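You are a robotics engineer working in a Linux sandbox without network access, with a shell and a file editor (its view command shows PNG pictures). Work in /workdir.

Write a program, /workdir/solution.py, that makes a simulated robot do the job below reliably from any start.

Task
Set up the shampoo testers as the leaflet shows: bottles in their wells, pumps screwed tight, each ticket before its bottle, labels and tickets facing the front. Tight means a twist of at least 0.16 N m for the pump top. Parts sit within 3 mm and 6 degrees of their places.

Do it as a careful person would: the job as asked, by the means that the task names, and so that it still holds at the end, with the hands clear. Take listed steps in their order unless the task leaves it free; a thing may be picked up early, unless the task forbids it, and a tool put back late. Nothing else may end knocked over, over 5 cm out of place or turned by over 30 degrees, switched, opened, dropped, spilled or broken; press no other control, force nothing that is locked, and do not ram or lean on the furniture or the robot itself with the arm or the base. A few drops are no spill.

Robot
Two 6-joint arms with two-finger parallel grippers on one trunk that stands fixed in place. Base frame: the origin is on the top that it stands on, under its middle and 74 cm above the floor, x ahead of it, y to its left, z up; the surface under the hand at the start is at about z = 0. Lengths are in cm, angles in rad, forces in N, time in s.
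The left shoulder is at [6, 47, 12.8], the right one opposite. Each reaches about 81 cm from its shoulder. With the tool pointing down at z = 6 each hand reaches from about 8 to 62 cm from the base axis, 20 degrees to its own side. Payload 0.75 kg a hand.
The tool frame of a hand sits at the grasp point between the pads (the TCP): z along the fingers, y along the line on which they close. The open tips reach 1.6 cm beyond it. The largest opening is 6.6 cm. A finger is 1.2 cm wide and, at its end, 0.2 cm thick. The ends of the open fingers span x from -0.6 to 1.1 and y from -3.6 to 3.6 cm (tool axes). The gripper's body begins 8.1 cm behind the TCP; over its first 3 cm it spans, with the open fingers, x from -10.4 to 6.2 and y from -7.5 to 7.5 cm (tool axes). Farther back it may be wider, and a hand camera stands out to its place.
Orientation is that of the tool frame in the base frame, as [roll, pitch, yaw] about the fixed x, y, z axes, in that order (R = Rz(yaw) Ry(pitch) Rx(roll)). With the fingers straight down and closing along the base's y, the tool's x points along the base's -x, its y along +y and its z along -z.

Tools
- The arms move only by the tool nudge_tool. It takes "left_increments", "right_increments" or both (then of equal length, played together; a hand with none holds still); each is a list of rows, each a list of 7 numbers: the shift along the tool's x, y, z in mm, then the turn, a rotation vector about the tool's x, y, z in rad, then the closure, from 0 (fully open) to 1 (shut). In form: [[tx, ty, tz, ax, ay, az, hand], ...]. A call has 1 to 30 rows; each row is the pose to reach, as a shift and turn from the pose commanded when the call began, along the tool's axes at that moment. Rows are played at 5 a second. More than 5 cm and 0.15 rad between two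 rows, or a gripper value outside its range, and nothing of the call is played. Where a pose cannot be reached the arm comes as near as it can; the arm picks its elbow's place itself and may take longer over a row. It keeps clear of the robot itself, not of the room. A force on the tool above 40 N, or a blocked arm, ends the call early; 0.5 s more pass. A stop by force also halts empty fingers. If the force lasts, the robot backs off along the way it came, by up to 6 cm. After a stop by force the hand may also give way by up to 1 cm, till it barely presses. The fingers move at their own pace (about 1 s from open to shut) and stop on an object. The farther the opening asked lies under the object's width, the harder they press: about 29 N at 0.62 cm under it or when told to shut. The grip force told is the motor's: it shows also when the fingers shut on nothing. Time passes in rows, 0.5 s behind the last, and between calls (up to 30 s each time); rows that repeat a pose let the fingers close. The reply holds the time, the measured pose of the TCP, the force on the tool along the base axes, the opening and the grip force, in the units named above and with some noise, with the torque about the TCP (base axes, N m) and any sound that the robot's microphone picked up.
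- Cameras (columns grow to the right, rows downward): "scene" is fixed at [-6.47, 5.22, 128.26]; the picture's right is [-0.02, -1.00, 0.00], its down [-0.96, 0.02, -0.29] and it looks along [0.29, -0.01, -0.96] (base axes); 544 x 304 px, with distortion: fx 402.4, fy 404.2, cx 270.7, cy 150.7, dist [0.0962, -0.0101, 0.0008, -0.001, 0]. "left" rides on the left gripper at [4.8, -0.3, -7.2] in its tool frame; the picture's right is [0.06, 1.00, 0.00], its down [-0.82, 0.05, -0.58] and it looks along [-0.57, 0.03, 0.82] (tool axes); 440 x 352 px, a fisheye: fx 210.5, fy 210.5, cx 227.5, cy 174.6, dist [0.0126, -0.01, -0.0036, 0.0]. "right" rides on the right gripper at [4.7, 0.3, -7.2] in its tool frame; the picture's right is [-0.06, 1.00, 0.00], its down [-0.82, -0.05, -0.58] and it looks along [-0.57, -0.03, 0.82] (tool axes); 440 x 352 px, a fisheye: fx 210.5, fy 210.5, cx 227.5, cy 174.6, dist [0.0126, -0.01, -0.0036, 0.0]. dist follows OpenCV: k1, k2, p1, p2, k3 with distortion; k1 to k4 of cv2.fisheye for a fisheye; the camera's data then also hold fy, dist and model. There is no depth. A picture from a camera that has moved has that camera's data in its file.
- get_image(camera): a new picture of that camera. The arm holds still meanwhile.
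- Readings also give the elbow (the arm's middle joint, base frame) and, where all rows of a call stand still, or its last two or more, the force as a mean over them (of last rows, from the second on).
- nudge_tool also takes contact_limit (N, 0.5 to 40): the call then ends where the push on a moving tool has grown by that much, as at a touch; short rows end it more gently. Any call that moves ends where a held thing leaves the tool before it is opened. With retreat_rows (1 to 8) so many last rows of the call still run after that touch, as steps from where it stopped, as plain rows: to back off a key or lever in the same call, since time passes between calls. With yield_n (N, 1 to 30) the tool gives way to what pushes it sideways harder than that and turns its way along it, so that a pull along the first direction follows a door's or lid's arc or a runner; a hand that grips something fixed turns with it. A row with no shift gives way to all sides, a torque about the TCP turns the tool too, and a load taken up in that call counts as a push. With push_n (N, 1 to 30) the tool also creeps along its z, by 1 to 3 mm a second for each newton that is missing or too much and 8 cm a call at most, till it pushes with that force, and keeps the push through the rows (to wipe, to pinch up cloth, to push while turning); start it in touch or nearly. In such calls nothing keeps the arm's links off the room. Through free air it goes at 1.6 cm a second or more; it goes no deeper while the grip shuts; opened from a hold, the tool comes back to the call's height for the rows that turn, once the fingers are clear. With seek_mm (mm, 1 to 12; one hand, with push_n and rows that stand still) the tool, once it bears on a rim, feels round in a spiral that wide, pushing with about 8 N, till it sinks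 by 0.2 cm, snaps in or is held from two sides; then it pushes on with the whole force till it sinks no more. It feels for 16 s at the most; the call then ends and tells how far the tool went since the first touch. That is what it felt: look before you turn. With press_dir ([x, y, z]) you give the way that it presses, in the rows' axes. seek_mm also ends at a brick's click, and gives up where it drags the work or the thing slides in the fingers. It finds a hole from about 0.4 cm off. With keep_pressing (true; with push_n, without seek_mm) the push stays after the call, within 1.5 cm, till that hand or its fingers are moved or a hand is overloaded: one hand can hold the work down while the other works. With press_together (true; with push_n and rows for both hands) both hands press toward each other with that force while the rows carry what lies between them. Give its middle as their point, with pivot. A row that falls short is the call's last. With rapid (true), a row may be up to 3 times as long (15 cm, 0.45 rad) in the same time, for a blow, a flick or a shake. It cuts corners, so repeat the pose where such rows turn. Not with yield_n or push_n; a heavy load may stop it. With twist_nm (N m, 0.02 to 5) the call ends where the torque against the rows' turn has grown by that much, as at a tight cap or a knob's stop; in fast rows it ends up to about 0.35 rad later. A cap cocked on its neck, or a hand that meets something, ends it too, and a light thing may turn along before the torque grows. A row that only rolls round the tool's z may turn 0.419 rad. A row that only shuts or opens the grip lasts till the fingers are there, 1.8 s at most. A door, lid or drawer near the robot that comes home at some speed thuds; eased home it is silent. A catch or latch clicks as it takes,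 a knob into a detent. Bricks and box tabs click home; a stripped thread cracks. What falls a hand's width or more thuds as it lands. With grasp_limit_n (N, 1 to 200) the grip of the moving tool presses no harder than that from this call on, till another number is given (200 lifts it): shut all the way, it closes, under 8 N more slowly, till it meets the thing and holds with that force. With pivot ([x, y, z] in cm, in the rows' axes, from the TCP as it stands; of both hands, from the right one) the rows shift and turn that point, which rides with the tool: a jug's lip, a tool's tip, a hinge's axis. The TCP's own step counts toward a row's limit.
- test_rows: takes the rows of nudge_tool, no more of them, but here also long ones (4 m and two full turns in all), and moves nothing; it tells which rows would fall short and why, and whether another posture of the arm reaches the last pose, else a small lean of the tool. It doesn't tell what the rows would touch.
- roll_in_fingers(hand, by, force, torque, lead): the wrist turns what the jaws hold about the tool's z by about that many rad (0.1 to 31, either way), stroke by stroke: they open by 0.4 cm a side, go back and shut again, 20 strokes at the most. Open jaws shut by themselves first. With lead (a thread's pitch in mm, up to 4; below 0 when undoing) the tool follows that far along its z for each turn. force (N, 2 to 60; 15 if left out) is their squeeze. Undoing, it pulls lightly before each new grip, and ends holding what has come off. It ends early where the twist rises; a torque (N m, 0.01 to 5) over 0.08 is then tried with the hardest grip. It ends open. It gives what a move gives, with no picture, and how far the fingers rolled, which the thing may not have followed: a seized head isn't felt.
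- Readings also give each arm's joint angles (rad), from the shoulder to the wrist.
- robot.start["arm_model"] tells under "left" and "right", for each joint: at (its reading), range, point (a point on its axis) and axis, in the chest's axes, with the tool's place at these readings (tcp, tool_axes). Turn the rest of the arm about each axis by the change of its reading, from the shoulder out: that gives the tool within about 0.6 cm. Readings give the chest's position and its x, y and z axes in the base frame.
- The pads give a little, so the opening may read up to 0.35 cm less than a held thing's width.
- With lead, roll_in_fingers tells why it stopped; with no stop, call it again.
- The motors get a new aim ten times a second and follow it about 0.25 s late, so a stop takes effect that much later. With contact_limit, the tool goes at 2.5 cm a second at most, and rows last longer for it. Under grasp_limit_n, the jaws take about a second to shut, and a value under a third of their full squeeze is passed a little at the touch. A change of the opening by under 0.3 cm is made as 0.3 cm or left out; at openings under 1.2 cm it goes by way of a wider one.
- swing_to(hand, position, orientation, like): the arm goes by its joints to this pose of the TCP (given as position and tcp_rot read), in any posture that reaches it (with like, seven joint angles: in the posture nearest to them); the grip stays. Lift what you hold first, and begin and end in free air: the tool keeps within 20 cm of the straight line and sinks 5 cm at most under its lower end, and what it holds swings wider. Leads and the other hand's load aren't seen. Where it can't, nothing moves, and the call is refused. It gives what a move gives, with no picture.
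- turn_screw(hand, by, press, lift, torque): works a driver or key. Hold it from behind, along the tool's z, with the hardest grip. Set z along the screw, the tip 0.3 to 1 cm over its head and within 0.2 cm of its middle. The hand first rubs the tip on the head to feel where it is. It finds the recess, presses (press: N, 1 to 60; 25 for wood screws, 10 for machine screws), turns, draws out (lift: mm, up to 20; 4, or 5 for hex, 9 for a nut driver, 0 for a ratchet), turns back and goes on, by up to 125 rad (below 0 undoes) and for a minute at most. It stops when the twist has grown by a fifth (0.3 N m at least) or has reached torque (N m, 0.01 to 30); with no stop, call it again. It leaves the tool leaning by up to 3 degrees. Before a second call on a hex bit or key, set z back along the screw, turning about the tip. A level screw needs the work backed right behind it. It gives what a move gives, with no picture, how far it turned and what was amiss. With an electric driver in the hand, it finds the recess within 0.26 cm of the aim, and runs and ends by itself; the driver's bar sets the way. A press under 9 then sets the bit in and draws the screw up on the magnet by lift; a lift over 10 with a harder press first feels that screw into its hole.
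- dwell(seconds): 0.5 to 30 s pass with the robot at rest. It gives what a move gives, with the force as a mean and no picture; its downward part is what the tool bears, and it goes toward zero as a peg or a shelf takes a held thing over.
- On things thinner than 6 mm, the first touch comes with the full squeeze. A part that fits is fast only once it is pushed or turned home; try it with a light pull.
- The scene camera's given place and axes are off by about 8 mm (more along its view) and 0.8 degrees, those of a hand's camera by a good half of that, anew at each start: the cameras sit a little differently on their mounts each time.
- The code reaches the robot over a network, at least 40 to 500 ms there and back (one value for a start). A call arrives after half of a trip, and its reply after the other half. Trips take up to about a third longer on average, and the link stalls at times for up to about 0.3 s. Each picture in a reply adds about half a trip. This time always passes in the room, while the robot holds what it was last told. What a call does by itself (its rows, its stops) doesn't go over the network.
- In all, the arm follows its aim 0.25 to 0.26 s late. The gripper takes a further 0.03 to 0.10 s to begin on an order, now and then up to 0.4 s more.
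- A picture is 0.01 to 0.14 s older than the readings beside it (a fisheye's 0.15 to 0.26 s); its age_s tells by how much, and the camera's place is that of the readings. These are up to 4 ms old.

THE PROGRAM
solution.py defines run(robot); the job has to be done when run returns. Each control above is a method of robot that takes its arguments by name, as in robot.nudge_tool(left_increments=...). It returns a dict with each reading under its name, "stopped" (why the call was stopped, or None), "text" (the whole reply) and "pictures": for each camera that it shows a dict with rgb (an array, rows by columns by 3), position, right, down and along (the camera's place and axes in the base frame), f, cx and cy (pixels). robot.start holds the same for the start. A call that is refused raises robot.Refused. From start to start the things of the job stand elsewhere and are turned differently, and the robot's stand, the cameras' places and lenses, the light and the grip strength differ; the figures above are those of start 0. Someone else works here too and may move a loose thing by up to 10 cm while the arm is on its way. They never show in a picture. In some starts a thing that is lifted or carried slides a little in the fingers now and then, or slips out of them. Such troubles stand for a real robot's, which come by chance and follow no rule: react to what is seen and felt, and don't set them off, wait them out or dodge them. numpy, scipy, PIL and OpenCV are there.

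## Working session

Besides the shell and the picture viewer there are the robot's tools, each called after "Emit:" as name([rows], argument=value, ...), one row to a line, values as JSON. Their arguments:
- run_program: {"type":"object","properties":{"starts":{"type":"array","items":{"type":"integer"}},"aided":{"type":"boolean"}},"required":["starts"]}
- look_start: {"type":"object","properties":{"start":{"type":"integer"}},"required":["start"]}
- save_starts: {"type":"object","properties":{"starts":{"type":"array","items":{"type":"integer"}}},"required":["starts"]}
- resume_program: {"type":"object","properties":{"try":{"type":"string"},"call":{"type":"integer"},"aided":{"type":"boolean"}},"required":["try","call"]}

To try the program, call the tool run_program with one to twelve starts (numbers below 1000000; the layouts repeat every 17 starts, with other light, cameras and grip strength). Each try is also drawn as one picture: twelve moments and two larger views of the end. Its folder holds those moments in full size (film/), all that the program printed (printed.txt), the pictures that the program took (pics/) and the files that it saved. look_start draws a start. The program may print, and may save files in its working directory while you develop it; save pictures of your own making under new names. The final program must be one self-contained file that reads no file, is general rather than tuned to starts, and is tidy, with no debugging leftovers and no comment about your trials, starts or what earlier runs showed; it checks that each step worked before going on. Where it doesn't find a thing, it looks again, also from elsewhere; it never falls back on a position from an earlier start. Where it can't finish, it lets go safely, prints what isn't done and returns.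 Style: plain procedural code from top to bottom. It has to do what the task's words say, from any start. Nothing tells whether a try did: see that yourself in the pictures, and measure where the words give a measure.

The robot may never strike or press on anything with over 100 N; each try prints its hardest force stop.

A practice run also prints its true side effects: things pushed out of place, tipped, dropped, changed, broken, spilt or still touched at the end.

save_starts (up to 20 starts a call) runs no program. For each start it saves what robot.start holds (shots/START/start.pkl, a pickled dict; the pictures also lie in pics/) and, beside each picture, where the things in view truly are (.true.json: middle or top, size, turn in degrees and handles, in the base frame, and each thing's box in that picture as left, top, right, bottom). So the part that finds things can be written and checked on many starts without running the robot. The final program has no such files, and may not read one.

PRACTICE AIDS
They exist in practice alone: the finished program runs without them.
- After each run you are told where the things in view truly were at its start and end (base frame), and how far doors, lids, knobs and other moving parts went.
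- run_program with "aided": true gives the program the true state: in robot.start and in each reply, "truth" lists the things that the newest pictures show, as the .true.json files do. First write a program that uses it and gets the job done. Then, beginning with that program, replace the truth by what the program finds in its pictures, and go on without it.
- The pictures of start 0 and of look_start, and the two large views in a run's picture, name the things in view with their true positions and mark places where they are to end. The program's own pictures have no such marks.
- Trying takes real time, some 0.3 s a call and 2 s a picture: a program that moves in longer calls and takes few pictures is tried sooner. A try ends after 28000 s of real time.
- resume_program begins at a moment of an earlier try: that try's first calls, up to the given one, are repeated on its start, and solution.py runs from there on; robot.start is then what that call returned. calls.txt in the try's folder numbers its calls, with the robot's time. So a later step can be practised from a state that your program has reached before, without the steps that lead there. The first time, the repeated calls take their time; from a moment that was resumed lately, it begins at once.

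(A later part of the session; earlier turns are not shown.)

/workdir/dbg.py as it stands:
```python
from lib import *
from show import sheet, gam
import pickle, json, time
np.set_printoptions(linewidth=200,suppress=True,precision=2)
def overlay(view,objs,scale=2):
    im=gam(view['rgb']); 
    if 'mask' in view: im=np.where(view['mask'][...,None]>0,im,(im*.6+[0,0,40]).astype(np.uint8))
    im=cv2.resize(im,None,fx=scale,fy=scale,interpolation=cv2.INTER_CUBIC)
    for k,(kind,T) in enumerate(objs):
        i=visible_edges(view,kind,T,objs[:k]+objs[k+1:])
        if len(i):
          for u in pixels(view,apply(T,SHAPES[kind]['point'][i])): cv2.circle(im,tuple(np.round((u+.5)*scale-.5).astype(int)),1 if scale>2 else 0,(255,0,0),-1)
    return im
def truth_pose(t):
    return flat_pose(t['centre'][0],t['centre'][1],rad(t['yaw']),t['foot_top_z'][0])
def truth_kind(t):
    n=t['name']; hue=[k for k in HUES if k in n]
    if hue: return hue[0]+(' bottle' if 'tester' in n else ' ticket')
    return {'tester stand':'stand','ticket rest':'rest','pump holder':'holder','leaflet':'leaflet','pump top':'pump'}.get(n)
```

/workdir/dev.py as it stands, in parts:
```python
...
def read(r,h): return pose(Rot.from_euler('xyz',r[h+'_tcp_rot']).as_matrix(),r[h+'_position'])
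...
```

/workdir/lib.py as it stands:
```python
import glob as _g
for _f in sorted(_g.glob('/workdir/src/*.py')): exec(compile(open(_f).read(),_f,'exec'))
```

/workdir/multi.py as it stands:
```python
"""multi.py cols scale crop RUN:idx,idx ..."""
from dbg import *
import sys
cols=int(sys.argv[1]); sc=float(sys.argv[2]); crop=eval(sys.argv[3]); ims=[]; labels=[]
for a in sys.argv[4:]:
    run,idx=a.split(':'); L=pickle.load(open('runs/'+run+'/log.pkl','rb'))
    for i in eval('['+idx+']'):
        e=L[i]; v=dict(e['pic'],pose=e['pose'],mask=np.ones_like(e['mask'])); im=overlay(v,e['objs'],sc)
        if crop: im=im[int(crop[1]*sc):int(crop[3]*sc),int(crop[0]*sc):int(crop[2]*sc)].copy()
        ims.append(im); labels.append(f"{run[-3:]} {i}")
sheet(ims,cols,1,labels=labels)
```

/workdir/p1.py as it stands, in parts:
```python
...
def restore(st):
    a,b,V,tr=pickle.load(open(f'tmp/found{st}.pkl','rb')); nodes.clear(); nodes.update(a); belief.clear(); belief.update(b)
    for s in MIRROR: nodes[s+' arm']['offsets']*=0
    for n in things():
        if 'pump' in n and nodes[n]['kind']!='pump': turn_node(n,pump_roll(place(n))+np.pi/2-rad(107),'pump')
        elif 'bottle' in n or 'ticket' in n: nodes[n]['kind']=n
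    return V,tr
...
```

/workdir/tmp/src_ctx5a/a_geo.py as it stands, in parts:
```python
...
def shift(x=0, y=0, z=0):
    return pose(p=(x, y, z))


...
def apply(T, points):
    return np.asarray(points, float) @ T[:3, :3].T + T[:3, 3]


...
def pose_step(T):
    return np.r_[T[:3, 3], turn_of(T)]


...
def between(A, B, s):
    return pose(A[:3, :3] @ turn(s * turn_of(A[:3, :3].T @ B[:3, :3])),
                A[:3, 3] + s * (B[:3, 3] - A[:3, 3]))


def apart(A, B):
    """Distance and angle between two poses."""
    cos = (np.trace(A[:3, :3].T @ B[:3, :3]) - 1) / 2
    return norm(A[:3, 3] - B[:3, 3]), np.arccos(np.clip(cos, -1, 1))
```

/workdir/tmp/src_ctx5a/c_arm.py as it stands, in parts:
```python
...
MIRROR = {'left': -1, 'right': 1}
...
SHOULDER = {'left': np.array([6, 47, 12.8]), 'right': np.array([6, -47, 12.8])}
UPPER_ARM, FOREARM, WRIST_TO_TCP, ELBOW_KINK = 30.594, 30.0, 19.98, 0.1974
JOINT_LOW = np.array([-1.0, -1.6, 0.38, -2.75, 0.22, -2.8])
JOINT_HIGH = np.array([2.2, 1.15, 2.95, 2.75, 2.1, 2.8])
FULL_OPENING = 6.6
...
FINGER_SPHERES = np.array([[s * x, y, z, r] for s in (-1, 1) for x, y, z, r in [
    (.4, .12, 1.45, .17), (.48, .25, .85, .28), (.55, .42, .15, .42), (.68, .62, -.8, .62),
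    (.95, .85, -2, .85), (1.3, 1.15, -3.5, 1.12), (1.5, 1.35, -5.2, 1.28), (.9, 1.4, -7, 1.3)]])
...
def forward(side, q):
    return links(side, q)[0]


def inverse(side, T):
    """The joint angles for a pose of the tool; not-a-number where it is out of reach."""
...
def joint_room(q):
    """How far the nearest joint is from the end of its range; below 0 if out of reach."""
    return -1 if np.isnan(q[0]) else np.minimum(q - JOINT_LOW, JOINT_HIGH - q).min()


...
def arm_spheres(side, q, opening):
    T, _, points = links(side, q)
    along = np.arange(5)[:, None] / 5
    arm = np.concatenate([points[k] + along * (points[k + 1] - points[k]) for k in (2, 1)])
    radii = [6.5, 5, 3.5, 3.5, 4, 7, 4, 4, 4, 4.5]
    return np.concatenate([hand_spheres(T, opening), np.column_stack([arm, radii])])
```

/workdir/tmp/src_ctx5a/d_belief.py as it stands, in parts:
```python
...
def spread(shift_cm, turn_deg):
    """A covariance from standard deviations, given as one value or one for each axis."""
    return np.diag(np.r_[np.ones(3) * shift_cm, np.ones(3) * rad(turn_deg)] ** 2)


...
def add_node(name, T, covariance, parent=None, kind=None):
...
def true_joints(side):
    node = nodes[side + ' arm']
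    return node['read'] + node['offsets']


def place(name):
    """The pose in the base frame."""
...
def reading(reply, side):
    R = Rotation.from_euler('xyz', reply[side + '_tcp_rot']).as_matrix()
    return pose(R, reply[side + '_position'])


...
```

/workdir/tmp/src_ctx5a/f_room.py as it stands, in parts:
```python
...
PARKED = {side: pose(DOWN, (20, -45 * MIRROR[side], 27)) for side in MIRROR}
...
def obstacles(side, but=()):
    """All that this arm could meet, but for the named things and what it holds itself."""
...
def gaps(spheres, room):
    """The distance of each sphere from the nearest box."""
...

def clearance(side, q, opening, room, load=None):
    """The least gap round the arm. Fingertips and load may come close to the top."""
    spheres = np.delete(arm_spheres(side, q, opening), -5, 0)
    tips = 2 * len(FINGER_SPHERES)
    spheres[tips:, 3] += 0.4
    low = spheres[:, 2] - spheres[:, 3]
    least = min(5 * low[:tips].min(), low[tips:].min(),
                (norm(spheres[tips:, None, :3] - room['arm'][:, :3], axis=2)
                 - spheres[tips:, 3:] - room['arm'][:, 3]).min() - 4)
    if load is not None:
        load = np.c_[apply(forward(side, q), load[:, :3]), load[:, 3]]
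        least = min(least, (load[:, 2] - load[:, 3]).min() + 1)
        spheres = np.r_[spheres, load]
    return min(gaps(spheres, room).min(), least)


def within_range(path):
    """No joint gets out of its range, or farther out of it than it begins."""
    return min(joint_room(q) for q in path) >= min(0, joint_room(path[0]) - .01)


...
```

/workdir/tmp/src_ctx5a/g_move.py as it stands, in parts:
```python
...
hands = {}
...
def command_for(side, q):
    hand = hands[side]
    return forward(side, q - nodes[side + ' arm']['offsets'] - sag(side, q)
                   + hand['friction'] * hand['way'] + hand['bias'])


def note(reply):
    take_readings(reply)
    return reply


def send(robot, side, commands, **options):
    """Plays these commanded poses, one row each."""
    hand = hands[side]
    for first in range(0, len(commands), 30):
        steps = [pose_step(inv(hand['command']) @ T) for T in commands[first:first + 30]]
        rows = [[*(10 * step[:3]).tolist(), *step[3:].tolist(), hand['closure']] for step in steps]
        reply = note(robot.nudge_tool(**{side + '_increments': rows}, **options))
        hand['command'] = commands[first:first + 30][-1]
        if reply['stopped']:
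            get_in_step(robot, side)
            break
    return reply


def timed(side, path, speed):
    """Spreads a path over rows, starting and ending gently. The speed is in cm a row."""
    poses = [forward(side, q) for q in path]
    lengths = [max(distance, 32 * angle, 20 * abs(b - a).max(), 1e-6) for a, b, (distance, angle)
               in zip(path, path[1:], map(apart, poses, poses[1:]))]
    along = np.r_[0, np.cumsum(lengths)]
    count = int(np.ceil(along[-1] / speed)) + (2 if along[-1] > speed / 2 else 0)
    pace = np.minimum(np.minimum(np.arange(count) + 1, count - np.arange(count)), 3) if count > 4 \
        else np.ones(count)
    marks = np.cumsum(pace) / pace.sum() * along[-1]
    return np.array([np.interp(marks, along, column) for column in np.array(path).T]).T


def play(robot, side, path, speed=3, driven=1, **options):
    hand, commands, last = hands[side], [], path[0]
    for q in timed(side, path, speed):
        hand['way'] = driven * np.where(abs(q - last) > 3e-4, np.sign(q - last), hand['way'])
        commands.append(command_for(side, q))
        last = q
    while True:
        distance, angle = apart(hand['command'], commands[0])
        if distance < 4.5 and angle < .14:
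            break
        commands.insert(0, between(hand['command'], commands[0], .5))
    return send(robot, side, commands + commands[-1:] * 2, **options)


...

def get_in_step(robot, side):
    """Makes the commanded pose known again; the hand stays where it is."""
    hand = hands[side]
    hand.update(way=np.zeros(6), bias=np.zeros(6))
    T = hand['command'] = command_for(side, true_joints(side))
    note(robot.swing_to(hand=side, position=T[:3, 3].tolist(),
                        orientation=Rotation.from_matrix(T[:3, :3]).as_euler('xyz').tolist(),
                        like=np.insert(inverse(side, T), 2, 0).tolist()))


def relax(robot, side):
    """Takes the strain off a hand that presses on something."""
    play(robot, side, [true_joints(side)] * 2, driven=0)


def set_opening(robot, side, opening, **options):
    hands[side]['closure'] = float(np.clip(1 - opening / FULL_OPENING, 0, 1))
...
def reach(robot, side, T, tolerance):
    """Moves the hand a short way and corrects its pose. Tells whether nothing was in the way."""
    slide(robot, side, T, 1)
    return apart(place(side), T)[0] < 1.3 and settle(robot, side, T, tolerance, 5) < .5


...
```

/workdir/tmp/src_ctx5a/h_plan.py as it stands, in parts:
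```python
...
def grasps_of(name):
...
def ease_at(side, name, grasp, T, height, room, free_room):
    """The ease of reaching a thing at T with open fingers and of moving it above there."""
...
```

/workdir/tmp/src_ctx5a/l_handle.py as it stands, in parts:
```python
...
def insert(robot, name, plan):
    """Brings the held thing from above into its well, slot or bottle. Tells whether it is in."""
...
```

View /workdir/tmp/a.png

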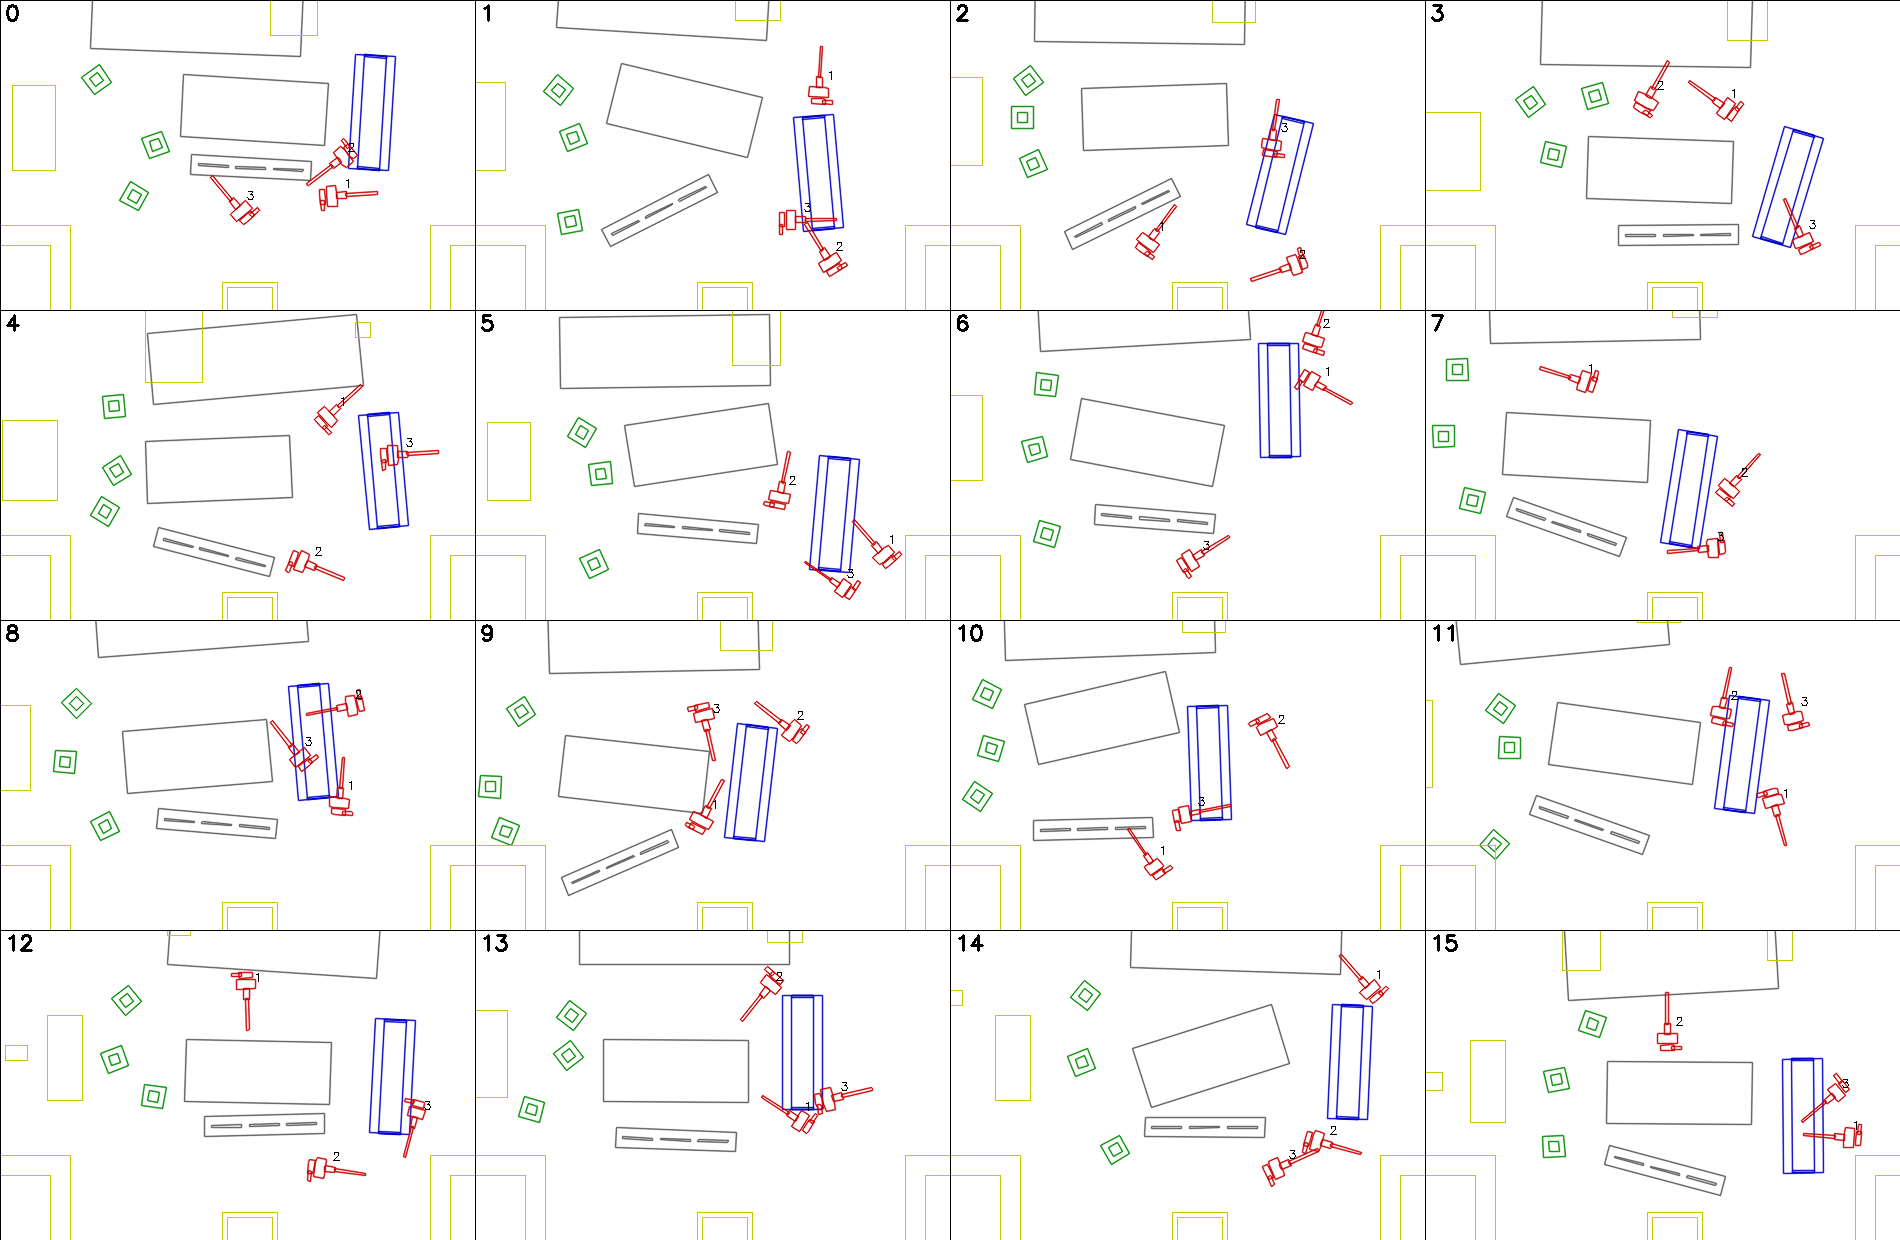

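```bash
cd /workdir && cp -r src tmp/src_ctx6a && python - <<'E'
import re
p='src/g_move.py'; s=open(p).read()
old=s[s.index("def send(robot"):s.index("def timed(")]
new='''def send(robot, side, commands, **options):
    """Plays these commanded poses as rows, with more rows between those that lie far apart."""
    hand, waiting = hands[side], list(commands)
    while waiting:
        back, rows = inv(hand['command']), []
        while waiting and len(rows) < 30:
            distance, angle = apart(hand['command'], waiting[0])
            if distance > 4.8 or angle > .145:
                waiting.insert(0, between(hand['command'], waiting[0], .5))
            else:
                hand['command'] = waiting.pop(0)
                step = pose_step(back @ hand['command'])
                rows.append([*(10 * step[:3]).tolist(), *step[3:].tolist(), hand['closure']])
        reply = note(robot.nudge_tool(**{side + '_increments': rows}, **options))
        if reply['stopped']:
            get_in_step(robot, side)
            break
    return reply


'''
s=s.replace(old,new)
old=s[s.index("    while True:\n        distance, angle = apart(hand['command'], commands[0])"):s.index("    return send(robot, side, commands + commands[-1:] * 2")]
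s=s.replace(old,'')
old=s[s.index("def get_in_step("):s.index("def relax(")]
new='''def get_in_step(robot, side):
    """Makes the commanded pose known again; the hand stays where it is."""
    hand = hands[side]
    hand.update(way=np.zeros(6), bias=np.zeros(6))
    for T in (command_for(side, true_joints(side)), reading(belief['reply'], side)):
        hand['command'] = T
        angles = Rotation.from_matrix(T[:3, :3]).as_euler('xyz')
        try:
            note(robot.swing_to(hand=side, position=T[:3, 3].tolist(), orientation=angles.tolist(),
                                like=list(belief['reply'][side + '_joint angles'])))
            return
        except robot.Refused:
            continue


'''
s=s.replace(old,new)
open(p,'w').write(s)

p='src/c_arm.py'; s=open(p).read()
s=s.replace("JOINT_LOW = np.array([-1.0, -1.6, 0.38","JOINT_LOW = np.array([-1.0, -1.35, 0.38").replace("[2.2, 1.15, 2.95,","[2.2, 1.15, 2.76,")
open(p,'w').write(s)

p='src/f_room.py'; s=open(p).read()
old=s[s.index("def clearance("):s.index("def within_range(")]
new='''def sphere_gap(A, B):
    return (norm(A[:, None, :3] - B[:, :3], axis=2) - A[:, 3:] - B[:, 3]).min()


def clearance(side, q, opening, room, load=None):
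    """The least gap round the arm. Fingertips and load may come close to the top."""
    spheres, tips = arm_spheres(side, q, opening), 2 * len(FINGER_SPHERES)
    own = np.r_[np.c_[spheres[-5:, :3], np.full(5, 8)], [[*SHOULDER[side][:2], 1, 14.5]]]
    least = sphere_gap(spheres[:-10], own)
    spheres = np.delete(spheres, -5, 0)
    spheres[tips:, 3] += 0.4
    low = spheres[:, 2] - spheres[:, 3]
    least = min(least, 5 * low[:tips].min(), low[tips:].min(),
                sphere_gap(spheres[tips:], room['arm']) - 4)
    if load is not None:
        load = np.c_[apply(forward(side, q), load[:, :3]), load[:, 3]]
        least = min(least, (load[:, 2] - load[:, 3]).min() + 1)
        spheres = np.r_[spheres, load]
    return min(gaps(spheres, room).min(), least)


'''
s=s.replace(old,new)
open(p,'w').write(s)
E
cat > /tmp/r2.py <<'E'
import pickle,sys
sys.path.insert(0,'/workdir')
from lib import *
q0,d=pickle.load(open('tmp/reach.pkl','rb'))
R=[]
for q,t in d:
    bad='no clear posture' in t or "meet the robot" in t
    if not(bad or t.startswith('every')): continue
    sp=arm_spheres('right',q,6.6); own = np.r_[np.c_[sp[-5:, :3], np.full(5, 8)], [[*SHOULDER['right'][:2], 1, 14.5]]]
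    R.append((bad,sphere_gap(sp[:-10],own),joint_room(q)))
R=np.array(R,float)
for th in (0,.3,1): m=(R[:,1]>th)&(R[:,2]>.03); print(th,(m&(R[:,0]>0)).sum(),(m&(R[:,0]==0)).sum())
for s in MIRROR:
  q=inverse(s,PARKED[s]); sp=arm_spheres(s,q,6.6); own = np.r_[np.c_[sp[-5:, :3], np.full(5, 8)], [[*SHOULDER[s][:2], 1, 14.5]]]; print(q,sphere_gap(sp[:-10],own))
E
python /tmp/r2.py; grep -h "joint angles" -r start0 2>/dev/null | head -2; python - <<'E'
import pickle,numpy as np
for st in range(17):
    s=pickle.load(open(f'/workdir/shots/{st}/start.pkl','rb')); print(st,s['left_joint angles'],s['right_joint angles'])
E
```

```text
0 0 380
0.3 0 376
1 0 367
[ 1.41897055e-01 -7.06591155e-01  2.02583684e+00 -1.78819073e-17
  1.82234697e+00  1.41897055e-01] 9.411281472700317
[ 1.41897055e-01 -7.06591155e-01  2.02583684e+00 -1.78819073e-17
  1.82234697e+00  1.41897055e-01] 9.411281472700317
0 [0.93, 0.412, 0.0, 1.03, 0.002, 1.726, 0.925] [0.883, 0.166, 0.0, 1.272, 0.002, 1.724, 0.876]
1 [0.853, -0.042, 0.0, 1.33, 0.0, 1.873, 0.852] [0.932, 0.403, 0.0, 1.035, 0.0, 1.723, 0.922]
2 [0.229, -0.159, 0.0, 1.573, 0.0, 1.749, 0.225] [1.126, 0.864, 0.0, 0.23, 0.002, 2.07, 1.119]
3 [0.906, 0.29, 0.0, 1.211, 0.002, 1.663, 0.901] [0.916, 0.328, 0.0, 1.155, 0.0, 1.681, 0.908]
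4 [0.471, 0.147, 0.0, 1.412, -0.002, 1.604, 0.471] [0.93, 0.391, 0.0, 1.058, 0.0, 1.712, 0.92]
5 [0.89, 0.201, 0.0, 1.337, 0.002, 1.627, 0.885] [0.922, 0.354, 0.0, 1.114, 0.0, 1.696, 0.916]
6 [0.702, 0.099, 0.0, 1.475, 0.0, 1.59, 0.696] [1.077, 0.466, 0.0, 0.782, 0.0, 1.916, 1.068]
7 [0.621, -0.223, 0.0, 1.4, 0.002, 1.983, 0.62] [1.122, 0.803, 0.0, 0.342, 0.003, 2.019, 1.115]
8 [0.874, 0.152, 0.0, 1.175, 0.0, 1.834, 0.873] [0.941, 0.449, 0.0, 0.969, 0.0, 1.747, 0.93]
9 [0.403, -0.166, 0.0, 1.515, 0.0, 1.812, 0.403] [0.005, -0.042, 0.0, 1.401, -0.002, 1.803, -0.007]
10 [0.628, -0.188, 0.0, 1.436, -0.002, 1.911, 0.628] [1.122, 0.798, 0.0, 0.335, 0.003, 2.018, 1.112]
11 [0.855, -0.021, 0.0, 1.419, 0.002, 1.763, 0.853] [0.977, 0.703, 0.0, 0.532, 0.002, 1.932, 0.969]
12 [0.948, 0.508, 0.0, 0.871, 0.0, 1.785, 0.939] [0.691, 0.063, 0.0, 1.398, 0.0, 1.7, 0.686]
13 [0.686, 0.045, 0.0, 1.431, 0.0, 1.686, 0.682] [0.955, 0.539, 0.0, 0.817, 0.002, 1.81, 0.946]
14 [0.909, 0.335, 0.0, 0.998, 0.002, 1.831, 0.902] [0.859, -0.007, 0.0, 1.422, 0.002, 1.745, 0.853]
15 [0.946, 0.496, 0.0, 0.894, 0.002, 1.777, 0.937] [0.541, -0.087, 0.0, 1.492, 0.002, 1.754, 0.536]
16 [0.154, -0.093, 0.0, 1.625, -0.002, 1.63, 0.152] [0.002, -0.065, 0.0, 1.735, -0.002, 1.492, -0.007]
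```

```bash
cd /workdir && cat > p2.py <<'E'
from p1 import *
def picks(name):
    T,gr=place(name),grasps_of(name); out=[]
    for side in MIRROR:
        room=obstacles(side,[name])
        for g in gr:
            v=ease_at(side,name,g,T,LIFT['pump'],room,room)
            if v: out.append((g['cost']+2*(1-v)**2,v,side,g))
    return sorted(out,key=lambda e:e[0])
def d(P):
    f=[p for p in P if p[3]['final']]; c=[p for p in P if p[3]['width']>2]
    return f"{len(f)}/{len(c)}/{len(P)}"+(f"e{max(p[1] for p in P):.1f}" if P else '')
if __name__=='__main__':
  for st in eval(sys.argv[1]):
    restore(st); out=[d(picks(p)) for p in PUMPS]
    for k,h in enumerate(HUES): add_node(h+' bottle',shift((k-1)*9.5,WELL_Y,WELL_FLOOR),spread(.1,1),'stand',h+' bottle')
    print(st-17,' | '.join(f'{a:>16} {d(picks(p)):>16}' for a,p in zip(out,PUMPS)),flush=True)
E
(python p2.py "range(17,25)" > tmp/o1.txt & python p2.py "range(25,33)" > tmp/o2.txt; wait; cat tmp/o1.txt tmp/o2.txt)
```

```text
0    24/32/114e1.0    24/32/114e1.0 |      0/17/39e1.0      0/17/34e1.0 |    46/68/167e1.0    46/68/180e1.0
1      3/18/86e1.0      3/18/86e1.0 |     26/30/67e1.0     26/30/67e1.0 |     29/29/29e1.0     29/29/29e1.0
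2    36/74/177e1.0    36/74/177e1.0 |     15/15/69e1.0     15/15/69e1.0 |       0/0/25e0.9       0/0/14e0.9
3     12/16/78e1.0      8/12/66e1.0 |      8/11/76e1.0      7/10/52e1.0 |        7/7/7e0.3        7/7/7e0.3
4     24/27/42e1.0     15/18/30e1.0 |    27/41/157e1.0    27/41/153e1.0 |       0/8/94e1.0       0/8/94e1.0
5       1/1/15e1.0       1/1/15e1.0 |     31/43/86e1.0     31/43/76e1.0 |       8/8/20e1.0       8/8/20e1.0
6     1/22/136e1.0     1/22/136e1.0 |       5/7/56e1.0       5/7/56e1.0 |     8/35/116e1.0     8/35/116e1.0
7    25/50/132e1.0     14/37/98e1.0 |     3/19/120e1.0     3/19/120e1.0 |     17/17/18e1.0     17/17/18e1.0
8       0/0/50e1.0       0/0/50e1.0 |     29/29/53e1.0     29/29/53e1.0 |       0/0/17e0.6        0/0/2e0.2
9            0/0/0            0/0/0 |     15/16/52e1.0     15/16/52e1.0 |      6/16/44e1.0      6/11/29e1.0
10            0/0/0            0/0/0 |     6/24/145e1.0     6/24/145e1.0 |     10/10/14e0.7     10/10/14e0.7
11     1/18/125e1.0     1/18/125e1.0 |       0/0/17e1.0        0/0/8e1.0 |     14/17/83e1.0     14/17/83e1.0
12      0/18/95e1.0       0/6/21e1.0 |    27/38/134e1.0    27/38/134e1.0 |       0/0/20e1.0       0/0/20e1.0
13       0/0/59e1.0       0/0/42e1.0 |       0/6/47e1.0       0/4/23e1.0 |      2/23/89e1.0      2/23/89e1.0
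14       0/1/29e1.0       0/1/29e1.0 |       0/0/37e1.0       0/0/37e1.0 |    21/39/110e1.0    21/39/110e1.0
15       6/6/16e1.0       6/6/16e1.0 |     30/32/81e1.0       4/6/27e1.0 |     13/13/15e1.0     13/13/15e1.0
```

```bash
cd /workdir && grep -n "w0\.[49]" runs/03[5-7]*/printed.txt | grep plan_move; for f in runs/036_start39 runs/036_start40 runs/036_start41; do grep -v '^$' $f/printed.txt | grep -A16 "plan_move pump.*w0\.[49]" | cut -c1-170; done
```

```text
runs/035_start34/printed.txt:119: 338   625   plan_move pump 2 -> <right tilt90 w0.9 c4.4 [ 18. -15.]> 
runs/036_start35/printed.txt:75: 198   393   plan_move pump 1 -> <right tilt90 w0.9 c4.4 [ 48. -21.]> (4s)
runs/036_start41/printed.txt:68: 171   387   plan_move pump 1 -> <right tilt110 w0.9 c4.5 [45. -3.]> (3s)
runs/036_start42/printed.txt:143: 383   767   plan_move pump 2 -> <right tilt90 w0.4 c4.6 [ 27. -27.]> 
 171   387   plan_move pump 1 -> <right tilt110 w0.9 c4.5 [45. -3.]> (3s)
 171   387   pick_up pump 1 <right tilt110 w0.9 c4.5 [45. -3.]>
 176   404    look#26 pump 1:91/112~0.2,4 
 179   408    look#27 pump 1:81/116 
 184   416    look#28 pump 1:51/94 
 184   416   put_down pump 1 <right tilt110 w0.9 c4.5 [45. -3.]>
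 187   424    look#29 pump 1:68/105~0.4,8 
 191   429    look#30 pump 1:67/106 
 194   435    lower 0 -> True -0.15 Fz 8.4
 199   442    look#31 pump 1:82/112~0.4,1 
 199   442   plan_move pump 1 -> <left tilt70 w3.1 c1.8 final> 
 199   442   pick_up pump 1 <left tilt70 w3.1 c1.8 final>
 204   458    look#32 pump 1:96/110 
 209   465    look#33 pump 1:79/108 
 215   475    look#34 pump 1:66/61~0.1,3 
 215   475   put_down pump 1 <left tilt70 w3.1 c1.8 final>
 219   488    look#35 pump 1:66/64 fig bott:0/0! est[-9.50 1.89 20.53 yaw165 tilt1] 
```

```bash
cd /workdir && grep -v '^$' runs/036_start42/printed.txt | sed -n '140,200p' | cut -c1-170; cat showlog.py; python showlog.py runs/036_start42 "list(range(53,61))" 4 1
```

```text
 383   767   look#65 stand:84/239 fig bott:87/33 pump 1:78/24 est[-9.46 2.02 0.99 yaw-2 tilt1] true[-9.47 1.93 foot0.8 yaw-2 tilt0]
 383   767   see_nozzle True [  1.2    0.55 -12.  ] [0.01 0.02 9.41] yaw-7 sum17.7 true[yaw-10 top13.4 tilt0]
 383   767  put_in_place pump 2 olive bottle
 383   767   plan_move pump 2 -> <right tilt90 w0.4 c4.6 [ 27. -27.]> 
 383   767   pick_up pump 2 <right tilt90 w0.4 c4.6 [ 27. -27.]>
 389   783    look#66 stand:62/64! pump 2:75/119 
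 393   787    look#67 stand:30/35! pump 2:66/124 
 399   796    look#68 stand:37/39! pump 2:60/79 
 399   796   put_down pump 2 <right tilt90 w0.4 c4.6 [ 27. -27.]>
 402   799    look#69 stand:70/54 pump 2:46/83~1.5,10 
 410   809    look#70 stand:74/56 pump 2:46/82 
 412   813    lower 0 -> True -0.23 Fz 3.3
 417   818    look#71 stand:56/37! pump 2:80/118~0.6,11 
 417   818   plan_move pump 2 -> <right tilt80 w3.1 c1.4 final> 
 417   818   pick_up pump 2 <right tilt80 w3.1 c1.4 final>
 422   831    look#72 pump 2:70/99 
 425   834    look#73 pump 2:55/97 
 432   844    look#74 pump 2:52/71~0.3,7 
 432   844   put_down pump 2 <right tilt80 w3.1 c1.4 final>
 436   855    look#75 pump 2:83/59~0.5,12 olive bo:0/0! est[-0.37 1.50 20.97 yaw-114 tilt12] 
 443   864    look#76 pump 2:88/57 olive bo:0/0! est[-0.02 1.81 20.25 yaw-114 tilt0] 
 446   870    lower 3.4 -> True 2.62 Fz 1.0
 448   871    look#77 pump 2:88/29 olive bo:60/59~0.2,2 est[-0.02 1.76 13.41 yaw-113 tilt0] 
 456   880    look#78 pump 2:86/33 olive bo:57/56 est[0.09 1.67 13.85 yaw-113 tilt2] 
 460   886    lower 1.2 -> True 0.82 Fz 1.5
 461   888    lower 0 -> True 0.03 Fz 2.3
 466   894    look#79 stand:95/60 pump 2:73/43~0.3,4 est[-0.11 0.06 9.81 yaw-117 tilt1] 
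 466   894  tighten pump 2
 471   906   look#80 stand:86/223 olive bo:80/37~0.2,2 pump 2:57/24 est[-0.04 2.04 1.01 yaw-0 tilt1] true[-0.03 1.91 foot0.8 yaw-1 tilt0]
 471   906   see_nozzle True [ 1.11  0.46 -3.  ] [-0.08  0.05  9.8 ] yaw-114 sum-0.1 true[yaw-113 top14.0 tilt0]
 474   912   look#81 stand:83/187 olive bo:83/29 pump 2:72/47~0.1,3 est[0.04 2.06 1.02 yaw-1 tilt2] true[-0.03 1.91 foot0.8 yaw-1 tilt0]
 478   928   roll 3.30@0.13 did 3.29 False z12.70 Mz0.07 open2.99 g30.3
 484   936   look#82 stand:86/227 olive bo:85/37~0.0,3 pump 2:78/24 est[0.02 2.04 1.04 yaw-4 tilt2] true[0.06 1.80 foot0.8 yaw-5 tilt0]
 484   936   see_nozzle True [ 1.32  0.49 -3.  ] [0.05 0.05 9.79] yaw64 sum3.2 true[yaw58 top13.8 tilt0]
 488   947   look#83 stand:84/194 olive bo:82/30 pump 2:77/38 est[0.04 2.07 1.03 yaw-5 tilt2] true[0.06 1.80 foot0.8 yaw-5 tilt0]
 492   960   roll 3.30@0.13 did 3.29 False z12.39 Mz0.1 open2.99 g29.8
 498   968   look#84 stand:86/218 olive bo:82/38 pump 2:69/24 est[0.03 2.06 1.05 yaw-5 tilt2] true[0.06 1.80 foot0.8 yaw-6 tilt0]
 498   968   see_nozzle True [1.33 0.46 0.  ] [0.04 0.08 9.64] yaw-126 sum6.5 true[yaw-130 top13.6 tilt0]
 502   979   look#85 stand:87/208 olive bo:87/30 pump 2:75/46 est[0.04 2.09 1.04 yaw-5 tilt2] true[0.06 1.80 foot0.8 yaw-6 tilt0]
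 506   994   roll 3.30@0.13 did 3.29 False z12.53 Mz0.11 open2.99 g30.1
 512  1002   look#86 stand:86/213 olive bo:84/38 pump 2:78/24 est[0.03 2.08 1.05 yaw-5 tilt2] true[0.06 1.80 foot0.8 yaw-6 tilt0]
 512  1002   see_nozzle True [1.2  0.45 0.  ] [0.04 0.08 9.55] yaw46 sum9.8 true[yaw41 top13.5 tilt0]
 516  1013   look#87 stand:86/211 olive bo:85/24 pump 2:77/38~0.2,0 est[0.02 2.12 1.04 yaw-6 tilt3] true[0.06 1.80 foot0.8 yaw-6 tilt0]
 521  1027   roll 3.30@0.13 did 2.63 True z12.27 Mz-0.01 open2.99 g29.9
 523  1029   roll 1.20@0.22 did 0.06 True z12.26 Mz-0.04 open2.99 g30.1
 524  1034   roll 0.25@0.33 did 0.23 False z12.26 Mz0.3 open2.96 g30.3
 526  1035   look#88 stand:90/200 olive bo:95/21~0.2,2 est[-0.13 1.94 1.06 yaw-7 tilt1] true[0.06 1.80 foot0.8 yaw-6 tilt0]
 527  1038   roll -0.12@0.13 did -0.11 False z12.25 Mz-0.06 open2.96 g29.9
 529  1039   look#89 stand:82/209 olive bo:95/21 est[-0.17 1.90 1.07 yaw-1 tilt1] true[-0.04 1.81 foot0.8 yaw-0 tilt0]
 535  1048   look#90 stand:88/219 olive bo:89/38 pump 2:83/24 est[-0.17 1.84 1.09 yaw-1 tilt1] true[-0.05 1.71 foot0.8 yaw-1 tilt0]
 535  1048   see_nozzle True [ 1.37  0.46 -9.  ] [0.01 0.04 9.34] yaw-112 sum12.5 true[yaw-114 top13.4 tilt0]
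 535  1048  put_in_place pump 3 almond bottle
 535  1048   plan_move pump 3 -> None (7s)
 535  1048  put_in_place -> False 
Not done: putting a pump on the almond bottle, and all later steps.
VERDICT FAIL 1061s 537 calls fb 0.2/-2/0 ft 15.3/-10/0! fp 13.4 ob 0.1/-1/0 ot 14.6/-10/0! op 13.4 ab 0.1/0/0 at 16.2/-10/0! ap None!
settles 55 err pct [0.1  0.14 0.18 0.25] calls 1.0 {'left': array([ 5., 11.,  6.,  1.,  2.,  6.]), 'right': array([ 6., 15., 12.,  4.,  2.,  6.])}
from dbg import *
import sys
L=pickle.load(open(sys.argv[1]+'/log.pkl','rb')); idx=eval(sys.argv[2]); cols=int(sys.argv[3]); sc=float(sys.argv[4])
crop=eval(sys.argv[5]) if len(sys.argv)>5 else None
ims=[]
for i in idx:
    e=L[i]; v=dict(e['pic'],pose=e['pose'],mask=np.ones_like(e['mask'])); im=overlay(v,e['objs'] if len(sys.argv)<7 else [],sc)
    if crop: im=im[int(crop[1]*sc):int(crop[3]*sc),int(crop[0]*sc):int(crop[2]*sc)].copy()
    ims.append(im)
sheet(ims,cols,1,labels=[f"{i} {L[i]['h']} {L[i]['tag']}" for i in idx])
```

```bash
cd /workdir && python showlog.py runs/036_start42 "[66,67,68,69,70,71]" 3 1.4
```

```text
(no output)
```

View /workdir/tmp/a.png

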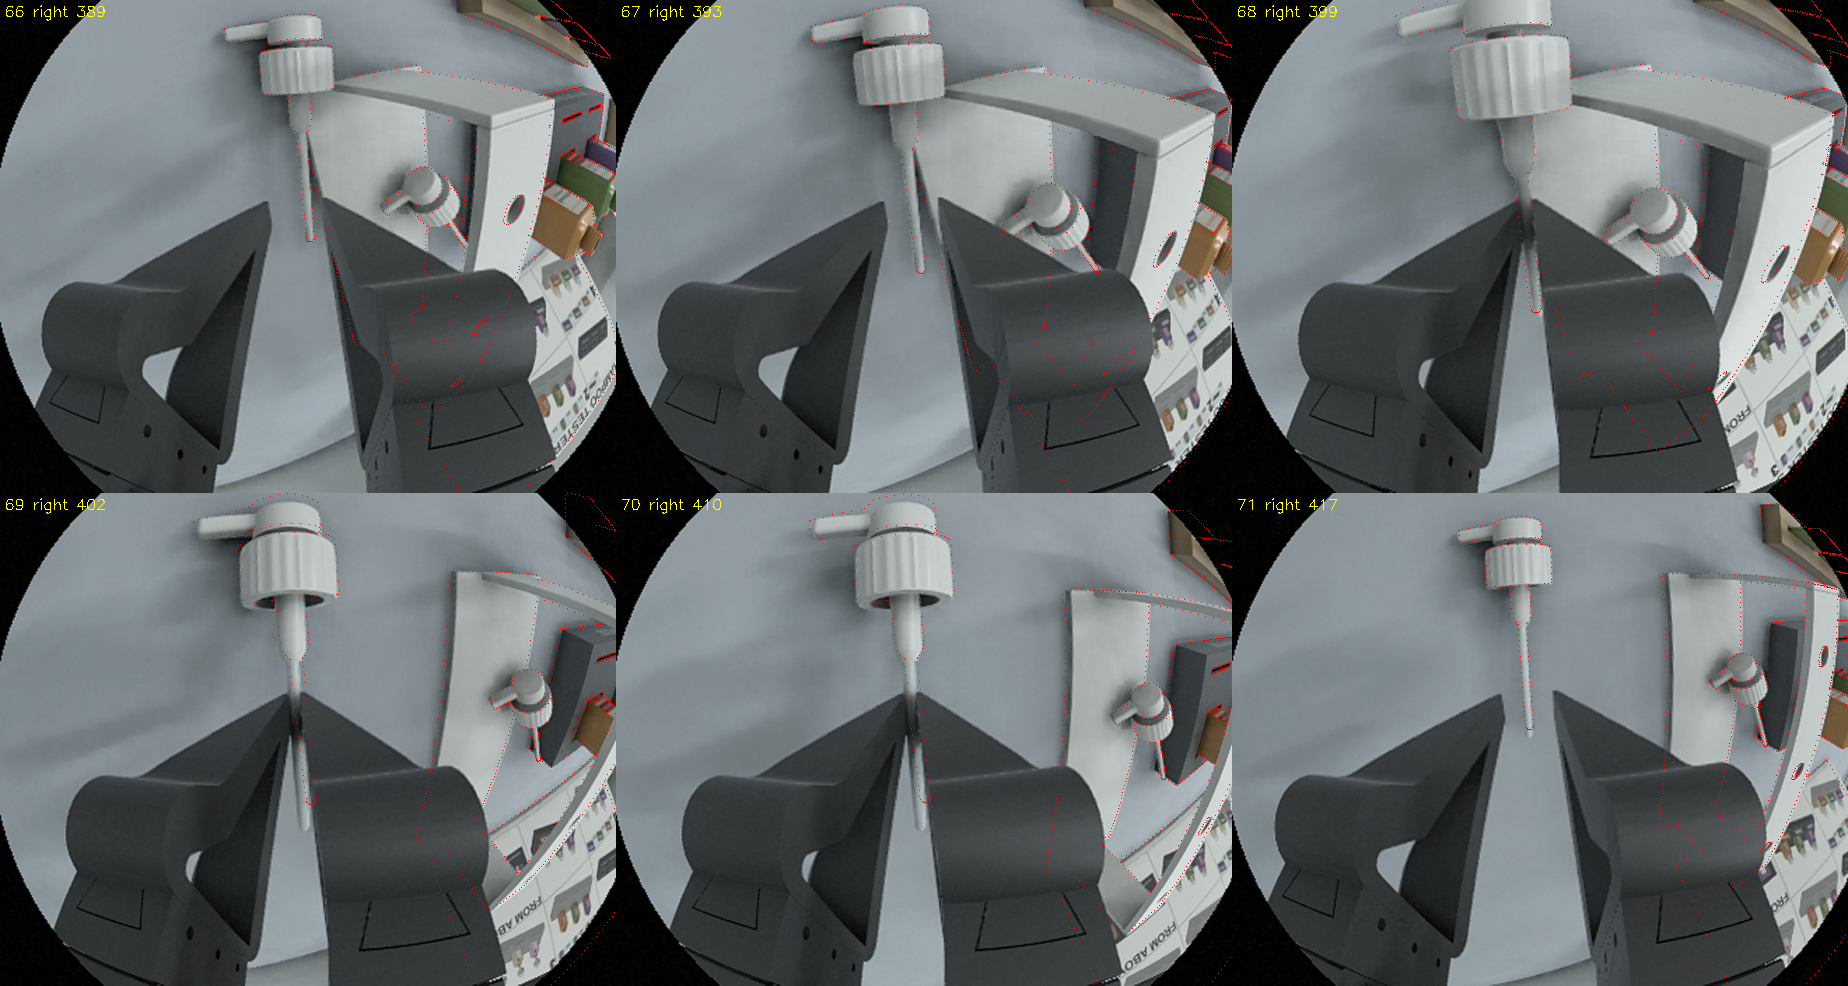

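```bash
cd /workdir && for s in 36 38; do grep -v '^$' runs/036_start$s/printed.txt | sed -n '1,42p' | grep -v '^ *File\|^    [a-z~ ]*[a-z~^(]' | cut -c1-150; done
```

```text
   4     7  explore 
  44    91   find stand -> True 
  44    91   find rest -> True 
  44    91   find holder -> True 
  44    91   find leaflet -> True 
  44    91   find fig bottle -> True 
  44    91   find olive bottle -> True 
  44    91   find almond bottle -> True 
  44    91   find fig ticket -> True 
  44    91   find olive ticket -> True 
  44    91   find almond ticket -> True 
  44    91   find pump 1 -> True (11s)
  44    91   find pump 3 -> False (7s)
  44    91   read_leaflet  -> ('fig', 'olive', 'almond') 
  85   207   find pump 3 -> True (12s)
  85   207   read_leaflet  -> ('fig', 'olive', 'almond') 
  85   207   study fig bottle
  85   207   study olive bottle
  85   207   study almond bottle
  85   207   study fig ticket
  85   207   study olive ticket
  85   207   study almond ticket
  85   207   study pump 1
  88   226    look#0 stand:84/78 pump 1:80/73 
  91   231    look#1 pump 1:70/53 
  91   231   study pump 2
  94   240    look#2 stand:76/185 pump 2:74/73 
  97   248    look#3 pump 2:65/62~0.2,1 
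  97   248   study pump 3
 100   257    look#4 stand:78/199 pump 3:55/49~2.5,4 
 104   271    look#5 pump 3:70/82~0.4,11 
 107   280    look#6 stand:71/137 pump 3:82/78~0.2,18 
 110   289    look#7 stand:97/87 pump 3:66/61~0.1,7 
 113   299    look#8 pump 3:64/43~0.0,6 
Traceback (most recent call last):
```

```bash
cd /workdir && python multi.py 4 1.05 "(0,0,440,352)" 036_start36:4,5,6,7 036_start38:4,5,6,7 2>&1 | tail -3 || cat multi.py
```

```text
(no output)
```

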